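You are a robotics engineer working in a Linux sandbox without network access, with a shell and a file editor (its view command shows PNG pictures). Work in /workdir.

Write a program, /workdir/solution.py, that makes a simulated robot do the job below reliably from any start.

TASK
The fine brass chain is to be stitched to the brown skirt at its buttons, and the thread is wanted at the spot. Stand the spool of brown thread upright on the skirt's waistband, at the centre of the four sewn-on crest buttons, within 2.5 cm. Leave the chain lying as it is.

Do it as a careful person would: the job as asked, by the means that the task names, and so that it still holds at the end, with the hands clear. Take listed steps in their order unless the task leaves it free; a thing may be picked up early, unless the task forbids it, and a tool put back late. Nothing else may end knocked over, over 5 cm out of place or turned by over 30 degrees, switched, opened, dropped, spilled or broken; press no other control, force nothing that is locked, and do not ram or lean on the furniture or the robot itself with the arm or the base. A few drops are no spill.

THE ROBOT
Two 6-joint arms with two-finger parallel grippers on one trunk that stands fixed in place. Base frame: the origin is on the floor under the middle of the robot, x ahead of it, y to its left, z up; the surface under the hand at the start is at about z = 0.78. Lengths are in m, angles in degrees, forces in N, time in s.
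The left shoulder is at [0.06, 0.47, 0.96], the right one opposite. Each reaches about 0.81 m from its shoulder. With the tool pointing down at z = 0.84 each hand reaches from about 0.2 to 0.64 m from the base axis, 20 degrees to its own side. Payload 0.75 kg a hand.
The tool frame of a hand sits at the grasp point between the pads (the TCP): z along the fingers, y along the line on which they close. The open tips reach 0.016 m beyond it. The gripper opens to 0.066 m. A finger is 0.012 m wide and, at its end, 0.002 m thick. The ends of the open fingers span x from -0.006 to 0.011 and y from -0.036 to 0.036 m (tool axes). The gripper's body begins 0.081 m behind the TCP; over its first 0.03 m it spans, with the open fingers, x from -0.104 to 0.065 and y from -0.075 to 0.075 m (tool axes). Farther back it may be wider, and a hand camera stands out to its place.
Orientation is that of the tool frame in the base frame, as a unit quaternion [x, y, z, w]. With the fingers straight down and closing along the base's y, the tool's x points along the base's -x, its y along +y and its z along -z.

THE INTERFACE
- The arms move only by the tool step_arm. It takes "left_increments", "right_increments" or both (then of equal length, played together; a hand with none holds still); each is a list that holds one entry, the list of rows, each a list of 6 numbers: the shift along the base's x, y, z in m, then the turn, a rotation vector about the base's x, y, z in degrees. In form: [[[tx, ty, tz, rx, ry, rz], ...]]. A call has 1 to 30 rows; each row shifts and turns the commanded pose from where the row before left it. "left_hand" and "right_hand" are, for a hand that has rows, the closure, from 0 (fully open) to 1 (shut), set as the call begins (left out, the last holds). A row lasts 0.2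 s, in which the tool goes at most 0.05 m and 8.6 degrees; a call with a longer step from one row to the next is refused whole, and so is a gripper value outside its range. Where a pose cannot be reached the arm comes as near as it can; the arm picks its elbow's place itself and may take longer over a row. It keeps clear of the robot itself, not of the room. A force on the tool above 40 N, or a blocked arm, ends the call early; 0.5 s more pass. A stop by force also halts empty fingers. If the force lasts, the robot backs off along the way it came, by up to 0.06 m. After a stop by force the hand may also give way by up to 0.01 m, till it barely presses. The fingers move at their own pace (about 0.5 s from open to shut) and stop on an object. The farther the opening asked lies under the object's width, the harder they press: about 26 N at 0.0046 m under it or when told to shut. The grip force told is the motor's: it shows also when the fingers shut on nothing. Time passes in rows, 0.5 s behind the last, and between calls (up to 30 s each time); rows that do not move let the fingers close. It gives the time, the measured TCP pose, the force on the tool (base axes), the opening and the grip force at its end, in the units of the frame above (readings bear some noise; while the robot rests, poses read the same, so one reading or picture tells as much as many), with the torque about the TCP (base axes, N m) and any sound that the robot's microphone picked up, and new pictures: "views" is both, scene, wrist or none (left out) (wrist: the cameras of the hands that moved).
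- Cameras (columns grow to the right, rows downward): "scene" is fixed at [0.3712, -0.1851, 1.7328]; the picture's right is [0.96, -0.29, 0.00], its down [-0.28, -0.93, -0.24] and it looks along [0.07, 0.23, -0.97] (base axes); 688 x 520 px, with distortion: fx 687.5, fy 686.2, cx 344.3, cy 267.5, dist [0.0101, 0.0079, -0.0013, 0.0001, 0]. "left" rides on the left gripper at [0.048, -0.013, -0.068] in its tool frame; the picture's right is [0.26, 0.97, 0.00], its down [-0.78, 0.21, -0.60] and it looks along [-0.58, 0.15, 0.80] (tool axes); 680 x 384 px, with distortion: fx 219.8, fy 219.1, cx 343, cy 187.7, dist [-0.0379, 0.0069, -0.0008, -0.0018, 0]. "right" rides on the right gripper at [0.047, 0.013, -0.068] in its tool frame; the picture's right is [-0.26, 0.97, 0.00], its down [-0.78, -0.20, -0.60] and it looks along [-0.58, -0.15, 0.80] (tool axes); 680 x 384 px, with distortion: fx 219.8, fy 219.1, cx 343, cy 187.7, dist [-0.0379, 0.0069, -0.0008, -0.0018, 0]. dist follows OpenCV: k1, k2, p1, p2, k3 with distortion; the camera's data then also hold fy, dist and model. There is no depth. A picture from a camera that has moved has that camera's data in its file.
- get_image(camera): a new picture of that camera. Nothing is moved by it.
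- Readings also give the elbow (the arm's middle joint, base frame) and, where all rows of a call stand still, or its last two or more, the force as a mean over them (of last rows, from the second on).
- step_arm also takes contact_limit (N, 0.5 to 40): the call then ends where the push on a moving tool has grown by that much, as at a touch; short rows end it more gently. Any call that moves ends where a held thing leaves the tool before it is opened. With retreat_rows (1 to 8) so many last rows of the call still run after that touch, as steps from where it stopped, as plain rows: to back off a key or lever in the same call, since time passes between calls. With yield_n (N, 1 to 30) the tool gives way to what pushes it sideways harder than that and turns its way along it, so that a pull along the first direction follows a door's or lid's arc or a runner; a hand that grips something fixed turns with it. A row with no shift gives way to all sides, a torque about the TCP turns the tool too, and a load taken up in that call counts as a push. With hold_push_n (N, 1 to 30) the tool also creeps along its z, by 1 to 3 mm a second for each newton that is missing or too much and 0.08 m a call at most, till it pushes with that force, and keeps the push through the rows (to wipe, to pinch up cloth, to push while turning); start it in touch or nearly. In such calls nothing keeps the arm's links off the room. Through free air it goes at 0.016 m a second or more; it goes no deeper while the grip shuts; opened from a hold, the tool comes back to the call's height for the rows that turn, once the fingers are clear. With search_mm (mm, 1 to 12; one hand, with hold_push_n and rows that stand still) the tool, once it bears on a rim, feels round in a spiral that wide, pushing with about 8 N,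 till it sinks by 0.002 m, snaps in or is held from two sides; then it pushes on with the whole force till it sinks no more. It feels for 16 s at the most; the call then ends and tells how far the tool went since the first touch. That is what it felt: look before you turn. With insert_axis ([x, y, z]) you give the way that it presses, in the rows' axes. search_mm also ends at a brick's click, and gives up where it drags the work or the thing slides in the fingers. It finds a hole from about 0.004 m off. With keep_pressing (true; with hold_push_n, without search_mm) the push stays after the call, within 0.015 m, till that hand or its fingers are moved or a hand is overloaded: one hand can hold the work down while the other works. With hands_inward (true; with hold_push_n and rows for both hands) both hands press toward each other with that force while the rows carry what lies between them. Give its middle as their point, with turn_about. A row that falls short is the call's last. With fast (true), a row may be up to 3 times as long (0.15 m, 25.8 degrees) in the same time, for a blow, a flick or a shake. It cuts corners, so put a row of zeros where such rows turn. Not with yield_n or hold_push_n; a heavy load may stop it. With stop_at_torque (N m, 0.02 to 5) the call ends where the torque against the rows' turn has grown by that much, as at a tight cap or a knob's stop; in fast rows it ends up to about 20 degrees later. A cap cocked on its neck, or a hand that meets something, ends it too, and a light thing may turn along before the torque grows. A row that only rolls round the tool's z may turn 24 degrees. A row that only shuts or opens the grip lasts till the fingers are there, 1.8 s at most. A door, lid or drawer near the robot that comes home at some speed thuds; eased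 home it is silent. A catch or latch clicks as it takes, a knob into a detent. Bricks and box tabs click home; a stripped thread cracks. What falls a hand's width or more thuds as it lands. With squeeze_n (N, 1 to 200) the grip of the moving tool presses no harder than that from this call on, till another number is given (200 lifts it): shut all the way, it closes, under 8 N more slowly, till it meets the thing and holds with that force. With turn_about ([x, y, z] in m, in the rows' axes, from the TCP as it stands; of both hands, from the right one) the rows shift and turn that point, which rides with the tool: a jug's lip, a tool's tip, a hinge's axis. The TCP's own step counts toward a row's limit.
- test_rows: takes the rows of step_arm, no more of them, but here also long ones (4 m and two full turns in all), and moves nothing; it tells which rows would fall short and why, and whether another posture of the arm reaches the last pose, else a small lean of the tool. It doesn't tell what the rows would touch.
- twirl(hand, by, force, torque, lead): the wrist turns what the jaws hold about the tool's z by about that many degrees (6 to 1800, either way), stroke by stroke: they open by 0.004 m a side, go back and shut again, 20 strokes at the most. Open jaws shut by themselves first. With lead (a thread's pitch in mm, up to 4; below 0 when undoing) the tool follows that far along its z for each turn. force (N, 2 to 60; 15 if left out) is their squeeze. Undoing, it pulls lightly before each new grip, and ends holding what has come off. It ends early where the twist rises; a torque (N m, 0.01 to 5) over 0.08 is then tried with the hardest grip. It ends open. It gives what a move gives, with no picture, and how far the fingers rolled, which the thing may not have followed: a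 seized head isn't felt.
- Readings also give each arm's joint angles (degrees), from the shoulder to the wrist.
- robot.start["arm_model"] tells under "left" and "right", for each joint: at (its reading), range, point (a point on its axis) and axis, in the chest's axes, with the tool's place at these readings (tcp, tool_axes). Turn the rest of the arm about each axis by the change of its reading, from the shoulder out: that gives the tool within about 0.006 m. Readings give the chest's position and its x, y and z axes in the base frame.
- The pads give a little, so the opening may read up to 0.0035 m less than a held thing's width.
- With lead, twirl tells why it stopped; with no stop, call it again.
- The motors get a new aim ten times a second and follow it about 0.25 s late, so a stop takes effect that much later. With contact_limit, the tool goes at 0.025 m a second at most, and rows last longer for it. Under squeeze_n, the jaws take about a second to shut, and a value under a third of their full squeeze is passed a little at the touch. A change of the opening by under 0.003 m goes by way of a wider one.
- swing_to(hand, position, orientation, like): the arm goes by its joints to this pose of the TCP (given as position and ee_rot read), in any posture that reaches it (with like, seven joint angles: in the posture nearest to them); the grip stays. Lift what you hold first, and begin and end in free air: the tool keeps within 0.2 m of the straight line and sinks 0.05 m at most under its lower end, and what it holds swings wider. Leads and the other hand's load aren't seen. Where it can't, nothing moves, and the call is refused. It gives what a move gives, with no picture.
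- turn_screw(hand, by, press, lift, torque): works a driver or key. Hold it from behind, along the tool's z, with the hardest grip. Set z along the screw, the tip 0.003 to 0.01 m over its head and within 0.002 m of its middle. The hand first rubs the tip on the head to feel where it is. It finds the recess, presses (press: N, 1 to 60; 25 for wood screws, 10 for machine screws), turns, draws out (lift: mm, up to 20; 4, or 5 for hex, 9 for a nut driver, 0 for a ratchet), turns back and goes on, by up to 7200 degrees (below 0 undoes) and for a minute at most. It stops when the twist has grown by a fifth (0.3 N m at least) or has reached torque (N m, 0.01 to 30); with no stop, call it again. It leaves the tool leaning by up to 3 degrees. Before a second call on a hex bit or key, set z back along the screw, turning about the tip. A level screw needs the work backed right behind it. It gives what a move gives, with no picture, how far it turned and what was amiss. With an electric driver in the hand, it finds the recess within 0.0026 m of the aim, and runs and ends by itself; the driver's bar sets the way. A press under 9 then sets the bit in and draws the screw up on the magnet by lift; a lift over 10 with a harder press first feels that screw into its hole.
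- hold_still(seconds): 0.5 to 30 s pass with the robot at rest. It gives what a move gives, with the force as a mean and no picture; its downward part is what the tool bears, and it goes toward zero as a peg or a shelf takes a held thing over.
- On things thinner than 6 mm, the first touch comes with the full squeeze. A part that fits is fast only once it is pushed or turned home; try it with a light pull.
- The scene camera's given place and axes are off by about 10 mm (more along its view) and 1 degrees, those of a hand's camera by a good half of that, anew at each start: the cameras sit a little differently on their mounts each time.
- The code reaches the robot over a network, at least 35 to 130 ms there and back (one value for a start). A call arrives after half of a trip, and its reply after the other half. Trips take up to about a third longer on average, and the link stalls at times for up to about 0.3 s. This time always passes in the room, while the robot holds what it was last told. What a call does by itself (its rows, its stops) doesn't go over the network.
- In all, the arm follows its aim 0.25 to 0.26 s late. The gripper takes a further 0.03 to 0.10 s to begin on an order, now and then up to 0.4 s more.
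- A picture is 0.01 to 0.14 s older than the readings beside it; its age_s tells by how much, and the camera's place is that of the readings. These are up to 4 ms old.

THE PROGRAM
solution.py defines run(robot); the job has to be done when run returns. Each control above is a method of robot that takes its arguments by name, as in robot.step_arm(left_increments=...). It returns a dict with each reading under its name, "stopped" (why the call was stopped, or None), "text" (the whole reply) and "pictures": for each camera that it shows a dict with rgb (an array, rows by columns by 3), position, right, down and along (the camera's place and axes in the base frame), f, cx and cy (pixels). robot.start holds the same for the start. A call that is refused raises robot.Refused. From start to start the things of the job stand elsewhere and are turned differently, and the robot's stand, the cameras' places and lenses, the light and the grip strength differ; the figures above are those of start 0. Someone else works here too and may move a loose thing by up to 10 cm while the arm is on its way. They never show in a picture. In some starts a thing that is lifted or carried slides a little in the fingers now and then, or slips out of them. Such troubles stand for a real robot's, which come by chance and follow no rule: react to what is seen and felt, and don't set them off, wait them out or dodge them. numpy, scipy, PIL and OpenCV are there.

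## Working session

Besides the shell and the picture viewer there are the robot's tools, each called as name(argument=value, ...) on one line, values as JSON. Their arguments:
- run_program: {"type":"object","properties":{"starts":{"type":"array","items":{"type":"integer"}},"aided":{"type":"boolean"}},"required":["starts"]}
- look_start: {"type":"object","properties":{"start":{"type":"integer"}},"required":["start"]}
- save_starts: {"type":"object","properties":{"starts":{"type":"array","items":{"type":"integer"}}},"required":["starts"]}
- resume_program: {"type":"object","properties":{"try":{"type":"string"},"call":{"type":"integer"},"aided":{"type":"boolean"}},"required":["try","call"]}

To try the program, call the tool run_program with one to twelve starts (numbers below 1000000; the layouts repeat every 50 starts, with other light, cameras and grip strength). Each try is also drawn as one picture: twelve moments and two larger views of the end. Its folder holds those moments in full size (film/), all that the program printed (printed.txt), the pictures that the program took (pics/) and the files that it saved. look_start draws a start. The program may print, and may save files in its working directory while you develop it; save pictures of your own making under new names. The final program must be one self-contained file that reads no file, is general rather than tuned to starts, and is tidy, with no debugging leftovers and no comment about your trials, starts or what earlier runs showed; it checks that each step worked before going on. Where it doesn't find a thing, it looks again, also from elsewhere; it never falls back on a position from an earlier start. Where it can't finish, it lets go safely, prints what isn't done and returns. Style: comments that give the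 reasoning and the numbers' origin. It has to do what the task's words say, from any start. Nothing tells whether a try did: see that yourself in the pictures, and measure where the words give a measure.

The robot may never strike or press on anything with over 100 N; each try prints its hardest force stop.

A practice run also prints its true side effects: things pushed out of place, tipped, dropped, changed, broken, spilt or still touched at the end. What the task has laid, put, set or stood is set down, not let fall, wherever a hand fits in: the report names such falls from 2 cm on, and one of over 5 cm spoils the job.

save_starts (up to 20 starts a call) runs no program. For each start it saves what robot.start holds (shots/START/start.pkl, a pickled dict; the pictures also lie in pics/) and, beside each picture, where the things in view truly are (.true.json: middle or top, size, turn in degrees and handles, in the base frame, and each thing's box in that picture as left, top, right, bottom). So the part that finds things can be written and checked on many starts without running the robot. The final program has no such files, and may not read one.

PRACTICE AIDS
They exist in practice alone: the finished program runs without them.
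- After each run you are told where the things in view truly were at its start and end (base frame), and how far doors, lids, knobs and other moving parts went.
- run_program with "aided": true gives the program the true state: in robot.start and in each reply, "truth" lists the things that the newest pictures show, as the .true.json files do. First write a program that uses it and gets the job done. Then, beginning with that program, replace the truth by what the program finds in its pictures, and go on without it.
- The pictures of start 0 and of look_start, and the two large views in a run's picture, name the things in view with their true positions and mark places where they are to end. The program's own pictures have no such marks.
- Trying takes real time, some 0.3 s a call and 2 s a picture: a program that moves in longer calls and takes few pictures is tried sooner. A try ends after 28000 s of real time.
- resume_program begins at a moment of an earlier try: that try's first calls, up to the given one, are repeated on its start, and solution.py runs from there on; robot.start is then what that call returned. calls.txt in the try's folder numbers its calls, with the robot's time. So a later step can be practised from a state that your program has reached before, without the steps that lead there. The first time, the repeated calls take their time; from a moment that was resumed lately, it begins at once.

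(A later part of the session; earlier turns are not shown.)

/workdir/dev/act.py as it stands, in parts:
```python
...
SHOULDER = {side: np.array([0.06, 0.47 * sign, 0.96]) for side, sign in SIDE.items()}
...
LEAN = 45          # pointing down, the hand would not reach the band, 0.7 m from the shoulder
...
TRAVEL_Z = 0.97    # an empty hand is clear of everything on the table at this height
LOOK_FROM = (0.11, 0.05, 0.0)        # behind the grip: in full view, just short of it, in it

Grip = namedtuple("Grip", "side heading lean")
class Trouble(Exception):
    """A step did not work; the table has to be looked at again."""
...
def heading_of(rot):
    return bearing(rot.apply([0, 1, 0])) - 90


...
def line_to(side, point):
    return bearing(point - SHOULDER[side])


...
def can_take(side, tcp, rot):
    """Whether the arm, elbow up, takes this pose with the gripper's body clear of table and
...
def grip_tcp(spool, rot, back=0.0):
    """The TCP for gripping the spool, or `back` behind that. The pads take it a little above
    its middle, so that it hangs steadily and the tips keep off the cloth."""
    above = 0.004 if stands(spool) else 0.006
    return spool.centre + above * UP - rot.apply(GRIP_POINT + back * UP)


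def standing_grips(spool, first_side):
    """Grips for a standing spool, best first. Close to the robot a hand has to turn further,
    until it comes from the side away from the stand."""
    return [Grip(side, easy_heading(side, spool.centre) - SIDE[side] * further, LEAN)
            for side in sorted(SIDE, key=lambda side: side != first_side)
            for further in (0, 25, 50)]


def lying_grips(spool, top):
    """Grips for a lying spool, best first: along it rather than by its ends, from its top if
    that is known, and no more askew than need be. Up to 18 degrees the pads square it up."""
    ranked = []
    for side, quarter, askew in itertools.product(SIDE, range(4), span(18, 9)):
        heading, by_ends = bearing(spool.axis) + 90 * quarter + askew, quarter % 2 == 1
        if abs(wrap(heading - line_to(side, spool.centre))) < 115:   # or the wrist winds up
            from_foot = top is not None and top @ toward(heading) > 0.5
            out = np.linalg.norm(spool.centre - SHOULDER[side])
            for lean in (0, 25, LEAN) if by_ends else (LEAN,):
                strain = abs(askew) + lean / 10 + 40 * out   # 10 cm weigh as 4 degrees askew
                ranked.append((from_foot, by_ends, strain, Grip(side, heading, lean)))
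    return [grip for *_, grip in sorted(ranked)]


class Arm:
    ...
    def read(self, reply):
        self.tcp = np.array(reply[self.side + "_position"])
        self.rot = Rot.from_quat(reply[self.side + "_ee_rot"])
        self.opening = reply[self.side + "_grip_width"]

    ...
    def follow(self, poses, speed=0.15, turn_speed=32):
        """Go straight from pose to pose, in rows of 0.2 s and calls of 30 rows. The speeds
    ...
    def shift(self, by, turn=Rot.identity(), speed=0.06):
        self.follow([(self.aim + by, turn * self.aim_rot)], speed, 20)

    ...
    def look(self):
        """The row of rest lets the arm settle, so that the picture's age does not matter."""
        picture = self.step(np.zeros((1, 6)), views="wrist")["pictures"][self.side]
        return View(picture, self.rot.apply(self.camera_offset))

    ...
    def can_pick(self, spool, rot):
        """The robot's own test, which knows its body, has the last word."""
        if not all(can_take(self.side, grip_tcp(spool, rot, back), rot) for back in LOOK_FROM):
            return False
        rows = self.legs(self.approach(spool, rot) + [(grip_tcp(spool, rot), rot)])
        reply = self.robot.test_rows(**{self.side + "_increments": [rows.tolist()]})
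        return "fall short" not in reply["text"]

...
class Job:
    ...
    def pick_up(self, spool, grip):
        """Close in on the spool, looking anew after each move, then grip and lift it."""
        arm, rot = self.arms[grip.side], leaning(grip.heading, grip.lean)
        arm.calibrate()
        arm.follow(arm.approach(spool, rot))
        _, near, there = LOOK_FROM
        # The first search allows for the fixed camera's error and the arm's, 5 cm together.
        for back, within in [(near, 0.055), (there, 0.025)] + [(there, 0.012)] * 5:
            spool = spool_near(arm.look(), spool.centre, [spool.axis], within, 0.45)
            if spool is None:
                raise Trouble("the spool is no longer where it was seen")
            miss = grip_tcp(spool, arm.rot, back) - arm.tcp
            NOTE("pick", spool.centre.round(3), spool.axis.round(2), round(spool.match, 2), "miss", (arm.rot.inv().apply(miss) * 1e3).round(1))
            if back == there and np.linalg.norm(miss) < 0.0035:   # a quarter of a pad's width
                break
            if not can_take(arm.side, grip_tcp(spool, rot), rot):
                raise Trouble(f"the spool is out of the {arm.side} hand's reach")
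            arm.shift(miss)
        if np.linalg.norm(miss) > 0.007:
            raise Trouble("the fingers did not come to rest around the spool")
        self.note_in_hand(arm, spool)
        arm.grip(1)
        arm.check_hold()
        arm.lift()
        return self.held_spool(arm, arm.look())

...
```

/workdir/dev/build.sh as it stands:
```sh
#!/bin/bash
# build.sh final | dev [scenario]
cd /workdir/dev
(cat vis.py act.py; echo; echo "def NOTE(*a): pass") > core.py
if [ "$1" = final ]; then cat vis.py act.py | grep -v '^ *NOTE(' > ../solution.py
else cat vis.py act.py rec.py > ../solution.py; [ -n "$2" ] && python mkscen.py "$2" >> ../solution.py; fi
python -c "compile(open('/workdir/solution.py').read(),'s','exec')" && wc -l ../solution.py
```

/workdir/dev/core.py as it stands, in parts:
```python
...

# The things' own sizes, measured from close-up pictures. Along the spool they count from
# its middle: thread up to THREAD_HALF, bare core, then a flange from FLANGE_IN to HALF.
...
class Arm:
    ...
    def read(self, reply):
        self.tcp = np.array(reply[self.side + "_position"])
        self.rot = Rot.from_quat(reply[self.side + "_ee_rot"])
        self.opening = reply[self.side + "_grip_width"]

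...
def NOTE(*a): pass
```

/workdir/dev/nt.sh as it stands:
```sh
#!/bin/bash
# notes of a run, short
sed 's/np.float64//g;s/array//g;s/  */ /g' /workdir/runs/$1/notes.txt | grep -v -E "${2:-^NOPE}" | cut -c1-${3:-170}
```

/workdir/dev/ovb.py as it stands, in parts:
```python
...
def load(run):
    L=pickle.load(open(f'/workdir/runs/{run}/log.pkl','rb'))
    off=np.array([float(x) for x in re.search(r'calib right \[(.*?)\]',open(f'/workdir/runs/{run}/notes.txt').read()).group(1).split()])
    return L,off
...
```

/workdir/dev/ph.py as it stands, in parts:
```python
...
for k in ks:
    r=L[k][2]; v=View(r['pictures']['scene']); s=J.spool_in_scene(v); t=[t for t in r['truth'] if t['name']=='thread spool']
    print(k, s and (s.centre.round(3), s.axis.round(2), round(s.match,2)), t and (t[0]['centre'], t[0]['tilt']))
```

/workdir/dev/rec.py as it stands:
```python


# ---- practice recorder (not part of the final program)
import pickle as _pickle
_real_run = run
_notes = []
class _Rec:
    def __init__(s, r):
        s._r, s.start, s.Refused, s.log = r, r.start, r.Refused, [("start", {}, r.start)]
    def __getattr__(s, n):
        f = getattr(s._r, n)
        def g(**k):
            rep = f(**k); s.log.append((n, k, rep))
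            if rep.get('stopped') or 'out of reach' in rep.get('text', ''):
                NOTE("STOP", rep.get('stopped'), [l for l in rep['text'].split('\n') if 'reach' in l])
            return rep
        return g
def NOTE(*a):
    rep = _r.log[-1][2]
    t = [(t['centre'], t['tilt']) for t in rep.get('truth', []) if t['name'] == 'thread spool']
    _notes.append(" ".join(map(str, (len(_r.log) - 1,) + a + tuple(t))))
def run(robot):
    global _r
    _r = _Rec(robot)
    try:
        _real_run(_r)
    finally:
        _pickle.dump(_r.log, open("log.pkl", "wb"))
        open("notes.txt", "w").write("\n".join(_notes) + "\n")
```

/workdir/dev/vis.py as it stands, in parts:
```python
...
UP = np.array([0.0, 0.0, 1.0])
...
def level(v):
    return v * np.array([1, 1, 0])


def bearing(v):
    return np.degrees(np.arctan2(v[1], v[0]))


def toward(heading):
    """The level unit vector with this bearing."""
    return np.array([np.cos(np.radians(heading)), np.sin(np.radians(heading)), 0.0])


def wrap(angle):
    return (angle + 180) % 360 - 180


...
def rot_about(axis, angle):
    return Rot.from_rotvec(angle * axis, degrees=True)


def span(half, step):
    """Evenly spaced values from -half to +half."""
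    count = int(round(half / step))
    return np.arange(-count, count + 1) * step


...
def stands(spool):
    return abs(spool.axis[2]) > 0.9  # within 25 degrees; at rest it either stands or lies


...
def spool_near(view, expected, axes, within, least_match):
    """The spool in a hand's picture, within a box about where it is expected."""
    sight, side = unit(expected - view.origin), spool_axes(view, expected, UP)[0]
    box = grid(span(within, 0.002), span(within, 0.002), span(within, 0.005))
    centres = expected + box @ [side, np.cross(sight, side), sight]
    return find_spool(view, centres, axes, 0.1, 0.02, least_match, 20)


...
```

View /workdir/runs/036_start32/film.png

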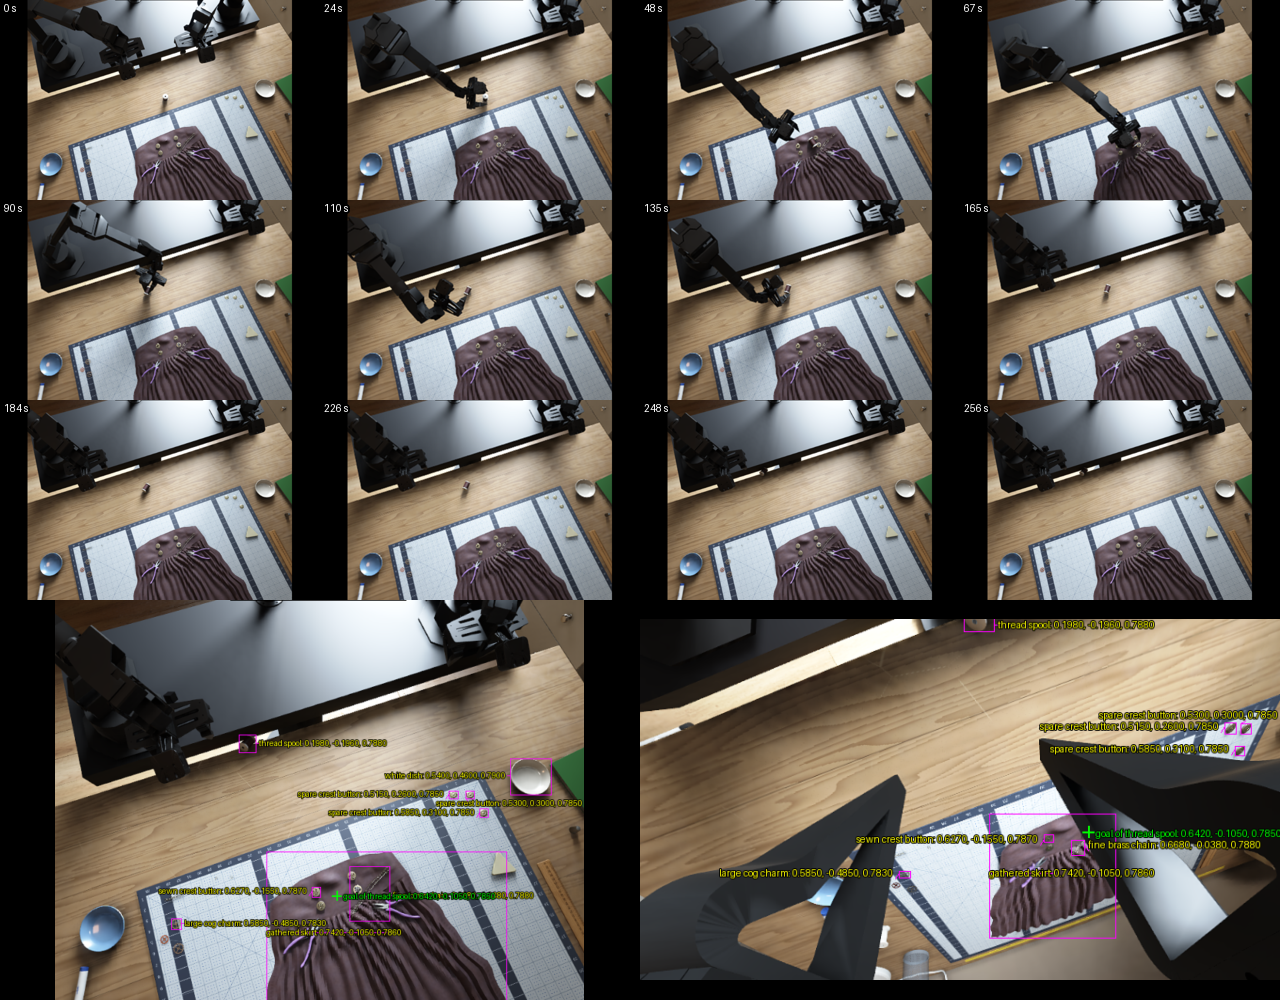

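```bash
cd /workdir/dev; cat > lk.py <<'E'
import pickle, numpy as np, sys, cv2
from core import *
d=sys.argv[1]; L=pickle.load(open(f'/workdir/runs/{d}/log.pkl','rb'))
ims=[]
for k in map(int,sys.argv[2:]):
    n,a,r=L[k]
    side=[s for s in r.get('pictures',{}) if s!='scene'][0]
    im=np.ascontiguousarray(np.asarray(r['pictures'][side]['rgb'],np.uint8)[60:384,150:530,::-1])
    t=[t for t in r.get('truth',[]) if t['name']=='thread spool']
    print(k,n,np.round(r[side+'_position'],3),r['stopped'],t and (t[0]['centre'],t[0]['tilt'],t[0].get('turn')), np.round(r[side+'_force'],1))
    cv2.putText(im,str(k),(5,20),0,0.7,(0,255,255),2); ims.append(im)
while len(ims)%3: ims.append(ims[0]*0)
cv2.imwrite('z.png',np.vstack([np.hstack(ims[i:i+3]) for i in range(0,len(ims),3)]))
E
python lk.py 036_start32 77 79 81 96 98 100 126 128 130
```

```text
77 step_arm [ 0.368 -0.176  0.89 ] None ([0.349, -0.112, 0.794], 90, None) [3.3 0.1 5.7]
79 step_arm [ 0.337 -0.169  0.816] None ([0.349, -0.112, 0.794], 90, None) [3.6 0.  5.9]
81 step_arm [ 0.308 -0.116  0.783] None ([0.338, -0.111, 0.794], 90, None) [ -7.2 -11.3   9.6]
96 step_arm [ 0.327 -0.103  0.92 ] None ([0.338, -0.111, 0.794], 90, None) [2.2 2.6 5.8]
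98 step_arm [ 0.359 -0.127  0.856] None ([0.338, -0.111, 0.794], 90, None) [2.1 3.5 6.2]
100 step_arm [ 0.353 -0.112  0.809] None ([0.338, -0.104, 0.799], 74, None) [ 0.7  3.9 20.4]
126 step_arm [ 0.309 -0.104  0.921] None ([0.319, -0.109, 0.794], 90, None) [ 0.8 -0.3  5.9]
128 step_arm [ 0.345 -0.127  0.847] None ([0.319, -0.109, 0.794], 90, None) [1.  1.7 5.7]
130 step_arm [ 0.331 -0.121  0.794] None ([0.232, -0.172, 0.794], 90, None) [2.9 2.9 5.1]
```

View /workdir/dev/z.png

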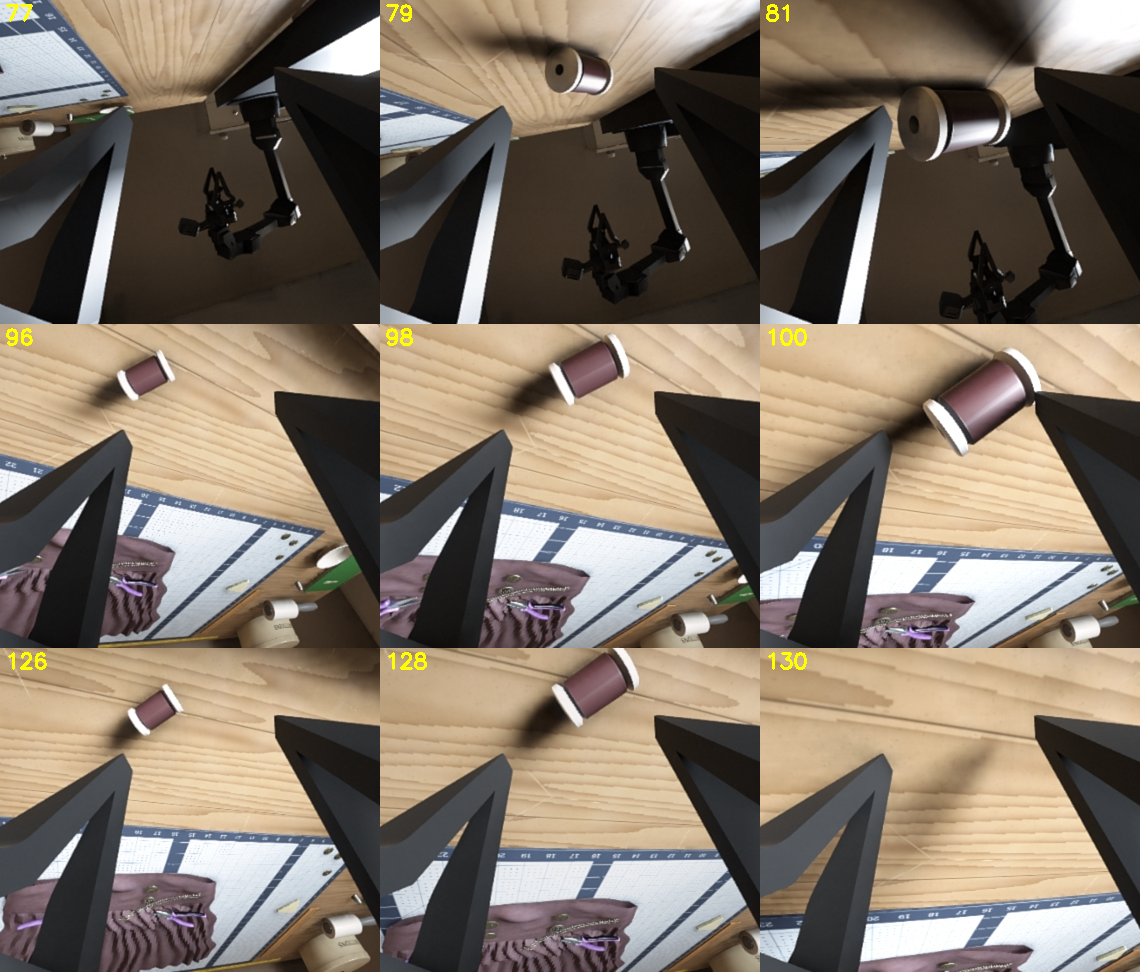

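```bash
cd /workdir/runs; ls | wc -l; grep -l "fingers are empty\|left the\|slip" */printed.txt | tr '\n' ' '; echo; for f in $(grep -l "Trouble" */printed.txt); do d=$(dirname $f); s=$(grep -c SCENARIO $d/notes.txt 2>/dev/null); echo "$d scen=$s: $(grep Trouble $f | sort | uniq -c | tr -s ' ' | tr '\n' ';' | cut -c1-200) $(grep -c '^Done' $f)"; done
```

```text
118
009_start16/printed.txt 028_start0/printed.txt 029_start2/printed.txt 
013_start20 scen=1:  1 Trouble: the spool is no longer where it was seen.; 1
013_start22 scen=1:  12 Trouble: the left arm fell short of its pose.; 0
015_start24 scen=1:  1 Trouble: the spool is out of the left hand's reach.; 1
016_start26 scen=0:  1 Trouble: the spool is no longer where it was seen.; 1
016_start27 scen=0:  1 Trouble: the spool is no longer where it was seen.; 1
016_start51 scen=0:  1 Trouble: the spool is no longer where it was seen.; 1
017_start29 scen=0:  1 raise Trouble(f"the {self.side} arm stopped: {reply['stopped'] or 'out of reach'}"); 1 <run_path>.Trouble: the right arm stopped: stopped in row 8 (right hand): the force on the tool passed its lim 0
018_start57 scen=0:  1 Trouble: the spool is no longer where it was seen.; 1
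018_start58 scen=0:  1 Trouble: the right arm stopped: out of reach.; 1
025_start59 scen=0:  1 Trouble: the spool is no longer where it was seen.; 1
025_start66 scen=0:  1 Trouble: the spool is no longer where it was seen.; 1
026_start70 scen=0:  1 Trouble: the spool is no longer where it was seen.; 1 Trouble: the spool is out of the right hand's reach.; 1
026_start74 scen=0:  1 Trouble: the spool is no longer where it was seen.; 1
027_start3 scen=0:  1 raise Trouble(f"the {self.side} arm stopped: {reply['stopped'] or 'out of reach'}"); 1 <run_path>.Trouble: the right arm stopped: out of reach; 0
028_start0 scen=1:  12 Trouble: no camera shows the spool.; 1 Trouble: the right arm stopped: stopped in row 1 (right hand): the held thing left the tool; the commanded pose is now the measured one.; 0
028_start2 scen=0:  1 raise Trouble(f"the {self.side} arm stopped: {reply['stopped'] or 'out of reach'}"); 1 <run_path>.Trouble: the right arm stopped: out of reach; 0
028_start3 scen=0:  1 raise Trouble(f"the {self.side} arm stopped: {reply['stopped'] or 'out of reach'}"); 1 <run_path>.Trouble: the right arm stopped: out of reach; 0
029_start2 scen=1:  1 Trouble: the right arm stopped: stopped in row 4 (right hand): the held thing left the tool; the commanded pose is now the measured one.; 1
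030_start31 scen=:  1 Trouble: the spool is no longer where it was seen.; 1
030_start32 scen=:  1 Trouble: the hand's camera does not show the buttons.; 1 Trouble: the spool is no longer where it was seen.; 1
030_start33 scen=:  1 Trouble: the spool is no longer where it was seen.; 1
030_start36 scen=:  1 Trouble: the spool is no longer where it was seen.; 1
032_start81 scen=0:  1 Trouble: the spool is no longer where it was seen.; 1
032_start84 scen=0:  1 Trouble: the spool is no longer where it was seen.; 1
033_start107 scen=0:  1 Trouble: the hand's camera does not show the buttons.; 1 Trouble: the spool is no longer where it was seen.; 1
033_start132 scen=0:  1 Trouble: the hand's camera does not show the buttons.; 1
034_start113 scen=0:  1 Trouble: the hand's camera does not show the buttons.; 1
034_start132 scen=0:  1 Trouble: the hand's camera does not show the buttons.; 1
035_start32 scen=1:  9 Trouble: neither hand reaches the spool.; 2 Trouble: the spool is no longer where it was seen.; 0
036_start32 scen=1:  4 Trouble: neither hand reaches the spool.; 5 Trouble: the spool is no longer where it was seen.; 2 Trouble: the spool is out of the right hand's reach.; 0
```

```bash
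cd /workdir/dev; cp act.py act_v4.py; cp vis.py vis_v4.py; python - <<'E'
s=open('act.py').read()
def rep(a,b):
    global s
    assert s.count(a)==1,(s.count(a),a)
    s=s.replace(a,b)
rep('''LOOK_FROM = (0.11, 0.05, 0.0)        # behind the grip: in full view, just short of it, in it
''','''LOOK_FROM = (0.11, 0.055, 0.03, 0)   # behind the grip; at 3 cm the tips are just short of the spool
''')
rep('''def standing_grips(spool, first_side):
''','''def can_grip(side, spool, rot):
    """Whether the arm takes this grip and the looks before it, short of winding its wrist up."""
    return (abs(wrap(heading_of(rot) - line_to(side, spool.centre))) < 115
            and all(can_take(side, grip_tcp(spool, rot, back), rot) for back in LOOK_FROM))


def squaring_turn(side, spool, rot):
    """The turn that sets the fingers square to a lying spool, as far as the arm can follow.
    Taken by its ends the spool leaves them 12 mm a side, and a third less at 15 degrees askew."""
    askew = 0 if stands(spool) else (bearing(spool.axis) - heading_of(rot) + 45) % 90 - 45
    turns = (rot_about(UP, share * askew) for share in (1, 2 / 3, 1 / 3))
    return next((turn for turn in turns if can_grip(side, spool, turn * rot)), Rot.identity())


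def standing_grips(spool, first_side):
''')
rep('''        if abs(wrap(heading - line_to(side, spool.centre))) < 115:   # or the wrist winds up
            from_foot = top is not None and top @ toward(heading) > 0.5
            out = np.linalg.norm(spool.centre - SHOULDER[side])
            for lean in (0, 25, LEAN) if by_ends else (LEAN,):
                strain = abs(askew) + lean / 10 + 40 * out   # 10 cm weigh as 4 degrees askew
                ranked.append((from_foot, by_ends, strain, Grip(side, heading, lean)))
''','''        from_foot = top is not None and top @ toward(heading) > 0.5
        out = np.linalg.norm(spool.centre - SHOULDER[side])
        for lean in (0, 25, LEAN) if by_ends else (LEAN,):
            strain = abs(askew) + lean / 10 + 40 * out   # 10 cm weigh as 4 degrees askew
            ranked.append((from_foot, by_ends, strain, Grip(side, heading, lean)))
''')
rep('''        if not all(can_take(self.side, grip_tcp(spool, rot, back), rot) for back in LOOK_FROM):
            return False
''','''        if not can_grip(self.side, spool, rot):
            return False
''')
a=s.index('        _, near, there = LOOK_FROM'); b=s.index('        if np.linalg.norm(miss) > 0.007:')
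s=s[:a]+'''        height = spool.centre[2]
        # The first search allows for the fixed camera's error and the arm's, 5 cm together.
        for back, within in list(zip(LOOK_FROM[1:], (0.055, 0.025, 0.02))) + [(0, 0.012)] * 5:
            turned = [0] if stands(spool) else span(15, 15)
            axes = [rot_about(UP, angle).apply(spool.axis) for angle in turned]
            spool = spool_near(arm.look(), spool.centre, axes, within, 0.45)
            if spool is None:
                raise Trouble("the spool is no longer where it was seen")
            # The table's height is known better than the arm's readings tell it.
            on_table = spool._replace(centre=level(spool.centre) + height * UP)
            turn = squaring_turn(arm.side, on_table, arm.aim_rot) if back else Rot.identity()
            miss = grip_tcp(spool, turn * arm.rot, back) - arm.tcp
            NOTE("pick", spool.centre.round(3), spool.axis.round(2), round(spool.match, 2), "miss", (arm.rot.inv().apply(miss) * 1e3).round(1), round(turn.as_rotvec(degrees=True)[2]))
            if not back and np.linalg.norm(miss) < 0.0035:   # a quarter of a pad's width
                break
            if not can_take(arm.side, grip_tcp(on_table, rot), rot):
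                raise Trouble(f"the spool is out of the {arm.side} hand's reach")
            arm.shift(miss, turn)
'''+s[b:]
open('act.py','w').write(s)
E
./nt.sh 026_start70 " table " 160 | head -20; python - <<'E'
import numpy as np
for a in (0,10,15,20,30):
    r=np.radians(a); print(a,(66-(42.6*np.cos(r)+28*np.sin(r)))/2,(66-(42.6*np.sin(r)+28*np.cos(r)))/2)
E
```

```text
3 survey [ 0.358 -0.022 0.804] [0. 0. 1.] 0.84 [ 0.667 -0.099 0.788] [0.008 0.001 0. ] 0.318 [[0.36, 0.1], [0.36, -0.1]]
4 grip right 25 45
5 calib right [-0.0022 -0.0012 0.0032] 1.0
7 pick [ 0.322 -0.028 0.787] [-0.06 0.05 1. ] 0.8 miss [26.1 31. 67.3]
14 survey [0.282 0.009 0.803] [0. 0. 1.] 0.78 [ 0.667 -0.099 0.788] [0.008 0.001 0. ] 0.4001 [[0.36, 0.1], [0.36, -0.1]]
15 grip right 25 45
17 pick [0.245 0. 0.789] [-0.05 0.05 1. ] 0.82 miss [21.8 31.4 67.9]
20 survey [0.282 0.009 0.803] [0. 0. 1.] 0.77 [ 0.667 -0.099 0.788] [0.008 0.001 0. ] 0.4001 [[0.36, 0.1], [0.36, -0.1]]
21 grip right 50 45
23 pick [ 0.246 -0.006 0.784] [-0.05 0.06 1. ] 0.85 miss [18.9 33.6 77.8]
25 pick [ 0.243 -0.001 0.792] [-0.05 0.08 1. ] 0.74 miss [-9.9 3.1 50. ]
27 pick [0.245 0.002 0.794] [-0.03 0.08 1. ] 0.68 miss [-6.8 -6.7 -0.3]
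29 pick [0.246 0.001 0.794] [-0.04 0.08 1. ] 0.77 miss [ 0. 1.3 -1.5]
33 held [ 0.0087 -0.0013 0.0056] [-0.76 0.05 -0.65] 0.51 0.0223
35 leg [ 0.33 -0.0291 0.8353] 0.002
36 leg [ 0.4217 -0.0582 0.8375] 0.004
37 leg [ 0.5118 -0.0896 0.8336] 0.0
38 leg [ 0.6041 -0.1232 0.8319] -0.002
39 buttons [0.92 1. 0.79 0.83] 0.11
39 held [ 0.0082 -0.0015 0.0057] [-0.76 0.05 -0.65] 0.62 0.0221
0 11.7 19.0
10 9.592520373502943 15.51398527352347
15 8.802313268607556 13.964192771269353
20 8.19626517070079 12.559274256160538
30 7.553658899391454 10.225644347017859
```

```bash
cd /workdir/dev; python - <<'E'
s=open('act.py').read()
def rep(a,b):
    global s
    assert s.count(a)==1,(s.count(a),a)
    s=s.replace(a,b)
rep("and a third less at 15 degrees askew.","a quarter less at 15 degrees askew.")
rep('''squaring_turn(arm.side, on_table, arm.aim_rot) if back else Rot.identity()
            miss = grip_tcp(spool, turn * arm.rot, back) - arm.tcp
''','''squaring_turn(arm.side, on_table, rot) if back else Rot.identity()
            rot, miss = turn * rot, grip_tcp(spool, turn * arm.rot, back) - arm.tcp
''')
open('act.py','w').write(s)
E
cat mkscen.py; ./build.sh dev "{0:(0.61,-0.1,999,80),(0.416,-0.04):(0.59,-0.1,999,80),3:(0.52,-0.1,999,75)}"
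```

```text
import sys,geo
# start: (x, y, tilt axis heading relative to the hand's heading (0 roll, 90 pitch), tilt angle[, side[, lean]])
S=eval(sys.argv[1])
T={i if isinstance(i,tuple) else tuple([t for t in geo.truth(i%50) if t['name']=='thread spool'][0]['centre'][:2]):(v+('right',45)[len(v)-4:]) for i,v in S.items()}
print(f'''

_SCEN = {T}
def _real_run(robot):
    c = [t for t in robot.start["truth"] if t["name"] == "thread spool"][0]["centre"]
    x, y, h, a, side, lean = _SCEN[min(_SCEN, key=lambda k: abs(k[0] - c[0]) + abs(k[1] - c[1]))]
    job = Job(robot); arm = job.arms[side]
    for _ in range(3):
        try:
            job.clear_hands()
            spool = job.survey()
            job.pick_up(spool, Grip(side, easy_heading(side, spool.centre), 45))
            break
        except Trouble as t:
            NOTE("setup", t)
    if lean != 45:
        arm.carry(np.array([0.33, y, 0]))
        arm.swing(np.array([0.33, y, 0]), -SIDE[side] * lean, 45)
        arm.swing(np.array([x, y, 0]), -SIDE[side] * lean, 45)
    else:
        arm.carry(np.array([x, y, 0]))
    roll = h == 999
    h = np.radians(heading_of(arm.aim_rot) + h)
    if roll:
        arm.shift(np.array([0, 0, -0.002 - 0.5 * (arm.aim[2] - arm.tcp[2])]), rot_about(arm.aim_rot.apply(UP), a))
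        arm.grip(0.45)
        arm.shift(-0.05 * arm.aim_rot.apply(UP))
        arm.shift(np.zeros(3), rot_about(arm.aim_rot.apply(UP), -a))
    elif a:
        arm.shift(np.array([0, 0, -0.002 - 0.7 * (arm.aim[2] - arm.tcp[2])]), Rot.from_rotvec(a * np.array([np.cos(h), np.sin(h), 0]), degrees=True))
        arm.grip(0.0)
    else:
        job.set_on_table(arm)
    NOTE("SCENARIO READY")
    job.run()
''')
1224 ../solution.py
```

run_program(starts=[32], aided=true)

```text
start 32: the program ran to its end; ended at 262 s after 131 calls; force stops 0; side effects: thread brown tipped; thread spool was let fall 4 cm into its place; picture: runs/037_start32/film.png
truly, at the start (base frame, m): thread spool middle [0.416, -0.04, 0.801], turned 128.0 degrees; gathered skirt middle [0.742, -0.105, 0.786], its own corners [[0.598, 0.048, 0.789], [0.614, -0.262, 0.789], [0.997, -0.377, 0.783], [0.99, 0.156, 0.783]], 100% lying open; fine brass chain middle [0.668, -0.038, 0.788]; spare crest button middle [0.515, 0.26, 0.785], turned 40.0 degrees; spare crest button middle [0.53, 0.3, 0.785], turned -70.0 degrees; sewn crest button middle [0.62, -0.061, 0.786], turned -89.0 degrees; spare crest button middle [0.585, 0.31, 0.785], turned -150.0 degrees; sewn crest button middle [0.627, -0.155, 0.787], turned -93.0 degrees; sewn crest button middle [0.655, -0.059, 0.786], turned -58.0 degrees; sewn crest button middle [0.661, -0.154, 0.786], turned -97.0 degrees
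truly, at the end (base frame, m): thread spool middle [0.653, -0.081, 0.797], turned -99.0 degrees; gathered skirt middle [0.743, -0.105, 0.786], its own corners [[0.599, 0.048, 0.789], [0.614, -0.261, 0.789], [0.997, -0.377, 0.783], [0.991, 0.156, 0.783]], 100% lying open; fine brass chain middle [0.669, -0.037, 0.788]; spare crest button middle [0.515, 0.26, 0.785], turned 40.0 degrees; spare crest button middle [0.53, 0.3, 0.785], turned -70.0 degrees; white dish middle [0.54, 0.46, 0.79], turned -90.0 degrees; spare crest button middle [0.585, 0.31, 0.785], turned -150.0 degrees; large cog charm middle [0.585, -0.485, 0.783], turned -90.0 degrees; sewn crest button middle [0.628, -0.154, 0.787], turned -93.0 degrees
truly, parts that move: chain-nose pliers grip turns from 21 (shut) to 0 (open) degrees: 20.8 at the start, 20.8 to 20.8 on the way, 20.8 at the end; chain-nose pliers grip turns from 17 (shut) to 0 (open) degrees: 17 at the start, 17 to 17 on the way, 17 at the end; chain-nose pliers grip turns from 21 (shut) to 0 (open) degrees: 20.8 at the start, 20.8 to 20.8 on the way, 20.8 at the end; chain-nose pliers grip turns from 21 (shut) to 0 (open) degrees: 20.8 at the start, 20.8 to 20.8 on the way, 20.8 at the end
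Trouble: the spool is out of the right hand's reach.
Trouble: the spool is out of the right hand's reach.
Trouble: the spool is out of the right hand's reach.
Trouble: the spool is out of the right hand's reach.
Trouble: the spool is out of the right hand's reach.
Trouble: the spool is out of the right hand's reach.
Trouble: the spool is out of the right hand's reach.
Trouble: the spool is out of the right hand's reach.
Trouble: the spool is out of the right hand's reach.
Trouble: the spool is out of the right hand's reach.
Trouble: the spool is out of the right hand's reach.
Trouble: the spool is out of the right hand's reach.
Not done: the spool was not seen standing at the centre of the four buttons.
```

```bash
cd /workdir/dev; ./nt.sh 037_start32 " table " 200 | head -50
```

```text
4 calib right [ 0.0015 -0.0028 0.0001] 1.0 ([0.416, -0.04, 0.801], 0)
6 pick [ 0.381 -0.03 0.774] [-0.07 0.1 0.99] 0.84 miss [24.9 18.3 81.6] 0 ([0.416, -0.04, 0.801], 0)
8 pick [ 0.378 -0.016 0.787] [-0.05 0.06 1. ] 0.73 miss [-25.8 6.6 24.9] 0 ([0.416, -0.04, 0.801], 0)
10 pick [ 0.385 -0.016 0.788] [-0.04 0.09 0.99] 0.71 miss [-2.6 -6.6 29.8] 0 ([0.416, -0.04, 0.801], 0)
12 pick [ 0.387 -0.016 0.789] [-0.05 0.07 1. ] 0.81 miss [-0.6 -2.7 0.1] 0 ([0.416, -0.04, 0.801], 0)
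16 held [ 0.0069 -0.0013 0.0067] [-0.74 0.09 -0.67] 0.64 0.0228 ([0.411, -0.04, 0.834], 2)
17 leg [ 0.4518 -0.0414 0.8316] 0.003 ([0.478, -0.067, 0.837], 2)
18 leg [ 0.5202 -0.0678 0.8298] 0.001 ([0.544, -0.095, 0.837], 2)
19 leg [ 0.5877 -0.0939 0.8284] 0.0 ([0.606, -0.125, 0.833], 3)
23 SCENARIO READY ([0.652, -0.082, 0.797], 90)
29 survey [ 0.64 -0.079 0.797] [ 0.99 -0.15 -0.01] 0.88 [ 0.63 -0.104 0.788] [0.008 0.001 0. ] 0.0275 [[0.36, 0.1], [0.36, -0.1]] ([0.652, -0.082, 0.797], 90)
30 grip right -34 45 ([0.652, -0.082, 0.797], 90)
32 pick [ 0.662 -0.065 0.81 ] [ 0.99 -0.08 0.09] 0.91 miss [-23.8 17.1 61.4] 0 ([0.652, -0.082, 0.797], 90)
35 survey [ 0.64 -0.079 0.797] [ 0.99 -0.15 -0. ] 0.91 [ 0.63 -0.104 0.788] [0.008 0.001 0. ] 0.0277 [[0.36, 0.1], [0.36, -0.1]] ([0.652, -0.082, 0.797], 90)
36 grip right 38 45 ([0.652, -0.082, 0.797], 90)
38 pick [ 0.623 -0.08 0.761] [ 1. -0.09 0.04] 0.66 miss [30. 6.2 77.6] 9 ([0.652, -0.082, 0.797], 90)
40 pick [ 0.624 -0.067 0.763] [ 1. -0.05 0.02] 0.65 miss [-17.9 2.4 33. ] 0 ([0.652, -0.082, 0.797], 90)
45 survey [ 0.64 -0.079 0.797] [ 0.99 -0.16 -0.01] 0.91 [ 0.63 -0.104 0.788] [0.008 0.001 0. ] 0.0275 [[0.36, 0.1], [0.36, -0.1]] ([0.652, -0.082, 0.797], 90)
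46 grip right -34 45 ([0.652, -0.082, 0.797], 90)
48 pick [ 0.662 -0.066 0.811] [ 0.99 -0.08 0.09] 0.93 miss [-22.7 15.3 61. ] 0 ([0.652, -0.082, 0.797], 90)
51 survey [ 0.64 -0.079 0.797] [ 0.99 -0.16 -0.01] 0.9 [ 0.63 -0.104 0.788] [0.008 0.001 0. ] 0.0278 [[0.36, 0.1], [0.36, -0.1]] ([0.652, -0.082, 0.797], 90)
52 grip right 38 45 ([0.652, -0.082, 0.797], 90)
54 pick [ 0.623 -0.08 0.76 ] [ 0.99 -0.09 0.04] 0.64 miss [29.1 6. 78.1] 8 ([0.652, -0.082, 0.797], 90)
56 pick [ 0.624 -0.071 0.758] [ 1. -0.06 0.01] 0.52 miss [-11.9 1.7 33.3] 0 ([0.652, -0.082, 0.797], 90)
61 survey [ 0.64 -0.078 0.797] [ 0.99 -0.16 -0.01] 0.91 [ 0.63 -0.104 0.788] [0.008 0.001 0. ] 0.0276 [[0.36, 0.1], [0.36, -0.1]] ([0.652, -0.082, 0.797], 90)
62 grip right -34 45 ([0.652, -0.082, 0.797], 90)
64 pick [ 0.661 -0.066 0.81 ] [ 0.99 -0.08 0.09] 0.92 miss [-22.5 15.9 59.4] 0 ([0.652, -0.082, 0.797], 90)
67 survey [ 0.64 -0.078 0.796] [-0.98 0.2 0.01] 0.89 [ 0.63 -0.104 0.788] [0.008 0.001 0. ] 0.0278 [[0.36, 0.1], [0.36, -0.1]] ([0.652, -0.082, 0.797], 90)
68 grip right 36 45 ([0.652, -0.082, 0.797], 90)
70 pick [ 0.623 -0.078 0.762] [-0.99 0.1 -0.05] 0.69 miss [27.2 6.8 77.6] 10 ([0.652, -0.082, 0.797], 90)
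72 pick [ 0.624 -0.067 0.764] [-1. 0.07 -0.02] 0.57 miss [-17.5 1.8 30. ] 0 ([0.652, -0.082, 0.797], 90)
77 survey [ 0.64 -0.079 0.796] [-0.98 0.2 0.01] 0.89 [ 0.63 -0.104 0.788] [0.008 0.001 0. ] 0.0278 [[0.36, 0.1], [0.36, -0.1]] ([0.652, -0.082, 0.797], 90)
78 grip right -36 45 ([0.652, -0.082, 0.797], 90)
80 pick [ 0.662 -0.066 0.812] [-0.99 0.07 -0.09] 0.91 miss [-23.8 17.1 58.8] 0 ([0.652, -0.082, 0.797], 90)
83 survey [ 0.64 -0.079 0.797] [ 0.99 -0.16 -0.01] 0.9 [ 0.63 -0.104 0.788] [0.008 0.001 0. ] 0.0278 [[0.36, 0.1], [0.36, -0.1]] ([0.652, -0.082, 0.797], 90)
84 grip right 38 45 ([0.652, -0.082, 0.797], 90)
86 pick [ 0.623 -0.08 0.76 ] [ 0.99 -0.09 0.06] 0.62 miss [28.6 7. 77.1] 9 ([0.652, -0.082, 0.797], 90)
88 pick [ 0.625 -0.07 0.757] [ 1. -0.08 0.06] 0.53 miss [-11.6 1.2 34.8] 0 ([0.652, -0.082, 0.797], 90)
93 survey [ 0.64 -0.078 0.796] [-0.98 0.2 0.01] 0.88 [ 0.63 -0.104 0.788] [0.008 0.001 0. ] 0.0278 [[0.36, 0.1], [0.36, -0.1]] ([0.652, -0.082, 0.797], 90)
94 grip right -36 45 ([0.652, -0.082, 0.797], 90)
96 pick [ 0.662 -0.067 0.812] [-0.99 0.08 -0.09] 0.91 miss [-22.2 16.5 56.8] 0 ([0.652, -0.082, 0.797], 90)
99 survey [ 0.64 -0.079 0.797] [ 0.99 -0.16 -0.01] 0.91 [ 0.63 -0.104 0.788] [0.008 0.001 0. ] 0.0276 [[0.36, 0.1], [0.36, -0.1]] ([0.652, -0.082, 0.797], 90)
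100 grip right 38 45 ([0.652, -0.082, 0.797], 90)
102 pick [ 0.627 -0.062 0.734] [ 1. -0.08 0.04] 0.61 miss [ 36.6 16.1 109.1] 0 ([0.652, -0.082, 0.797], 90)
104 pick [ 0.615 -0.073 0.769] [ 1. 0.04 -0. ] 0.61 miss [-22.3 6.8 -8.6] 7 ([0.653, -0.081, 0.797], 90)
106 pick [ 0.627 -0.063 0.768] [ 0.99 -0.11 0.06] 0.54 miss [-8.6 -9.7 37.1] 0 ([0.653, -0.081, 0.797], 90)
111 survey [ 0.641 -0.078 0.796] [-0.98 0.21 0.02] 0.89 [ 0.631 -0.104 0.788] [0.008 0.001 0. ] 0.0275 [[0.36, 0.1], [0.36, -0.1]] ([0.653, -0.081, 0.797], 90)
112 grip right 26 45 ([0.653, -0.081, 0.797], 90)
114 pick [ 0.624 -0.068 0.764] [-1. 0.08 -0.06] 0.75 miss [19.8 5.7 80.9] 17 ([0.653, -0.081, 0.797], 90)
116 pick [ 0.627 -0.064 0.764] [-1. 0.04 -0.06] 0.53 miss [-9.9 -0.2 27.4] 0 ([0.653, -0.081, 0.797], 90)
```

```bash
cd /workdir/dev; python - <<'E'
s=open('act.py').read()
def rep(a,b):
    global s
    assert s.count(a)==1,(s.count(a),a)
    s=s.replace(a,b)
a=s.index('def can_grip('); b=s.index('def standing_grips(')
s=s[:a]+'''def can_grip(side, spool, rot, backs=LOOK_FROM):
    """Whether the arm takes this grip and the looks before it, short of winding its wrist up."""
    return (abs(wrap(heading_of(rot) - line_to(side, spool.centre))) < 115
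            and all(can_take(side, grip_tcp(spool, rot, back), rot) for back in backs))


def squaring_turn(side, spool, rot, back):
    """The turn that keeps the grip in reach and sets the fingers squarest to a lying spool.
    Taken by its ends that leaves them 12 mm a side, and 8 mm at 18 degrees askew."""
    square = 0 if stands(spool) else (bearing(spool.axis) - heading_of(rot) + 45) % 90 - 45
    for askew in sorted(span(18, 6), key=abs):
        turn = rot_about(UP, square + askew)
        if can_grip(side, spool, turn * rot, (back, 0)):
            return turn
    raise Trouble(f"the spool is out of the {side} hand's reach")


'''+s[b:]
rep("squaring_turn(arm.side, on_table, rot) if back","squaring_turn(arm.side, on_table, rot, back) if back")
rep('''            if not can_take(arm.side, grip_tcp(on_table, rot), rot):
                raise Trouble(f"the spool is out of the {arm.side} hand's reach")
''','')
open('act.py','w').write(s)
E
./build.sh dev "{0:(0.61,-0.1,999,80),(0.416,-0.04):(0.59,-0.1,999,80),3:(0.52,-0.1,999,75)}"
```

```text
1225 ../solution.py
```

run_program(starts=[32], aided=true)

```text
start 32: the program ran to its end; ended at 388 s after 239 calls; force stops 1, the hardest at 40 N; side effects: none; picture: runs/038_start32/film.png
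truly, at the start (base frame, m): thread spool middle [0.416, -0.04, 0.801], turned 128.0 degrees; gathered skirt middle [0.742, -0.105, 0.786], its own corners [[0.598, 0.048, 0.789], [0.614, -0.262, 0.789], [0.997, -0.377, 0.783], [0.99, 0.156, 0.783]], 100% lying open; fine brass chain middle [0.668, -0.038, 0.788]; spare crest button middle [0.515, 0.26, 0.785], turned 40.0 degrees; spare crest button middle [0.53, 0.3, 0.785], turned -70.0 degrees; sewn crest button middle [0.62, -0.061, 0.786], turned -89.0 degrees; spare crest button middle [0.585, 0.31, 0.785], turned -150.0 degrees; sewn crest button middle [0.627, -0.155, 0.787], turned -93.0 degrees; sewn crest button middle [0.655, -0.059, 0.786], turned -58.0 degrees; sewn crest button middle [0.661, -0.154, 0.786], turned -97.0 degrees
truly, at the end (base frame, m): thread spool middle [0.651, -0.108, 0.805], turned -153.0 degrees; gathered skirt middle [0.742, -0.105, 0.786], its own corners [[0.598, 0.048, 0.789], [0.614, -0.262, 0.789], [0.997, -0.377, 0.783], [0.99, 0.156, 0.783]], 100% lying open; fine brass chain middle [0.668, -0.038, 0.788]; spare crest button middle [0.515, 0.26, 0.785], turned 40.0 degrees; spare crest button middle [0.53, 0.3, 0.785], turned -70.0 degrees; white dish middle [0.54, 0.46, 0.79], turned -90.0 degrees; spare crest button middle [0.585, 0.31, 0.785], turned -150.0 degrees; large cog charm middle [0.585, -0.485, 0.783], turned -90.0 degrees; sewn crest button middle [0.627, -0.155, 0.787], turned -93.0 degrees
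truly, parts that move: chain-nose pliers grip turns from 21 (shut) to 0 (open) degrees: 20.8 at the start, 20.8 to 20.8 on the way, 20.8 at the end; chain-nose pliers grip turns from 17 (shut) to 0 (open) degrees: 17 at the start, 17 to 17 on the way, 17 at the end; chain-nose pliers grip turns from 21 (shut) to 0 (open) degrees: 20.8 at the start, 20.8 to 20.8 on the way, 20.8 at the end; chain-nose pliers grip turns from 17 (shut) to 0 (open) degrees: 17 at the start, 17 to 17 on the way, 17 at the end
Trouble: the right arm stopped: out of reach.
Trouble: the spool is no longer where it was seen.
Trouble: the right arm stopped: stopped in row 1 (right hand): the force on the tool passed its limit at 40 N (the readings are from after the stop); the commanded pose is now the measured one.
Trouble: the spool is no longer where it was seen.
Done: the spool stands 9 mm from the buttons' centre.
```

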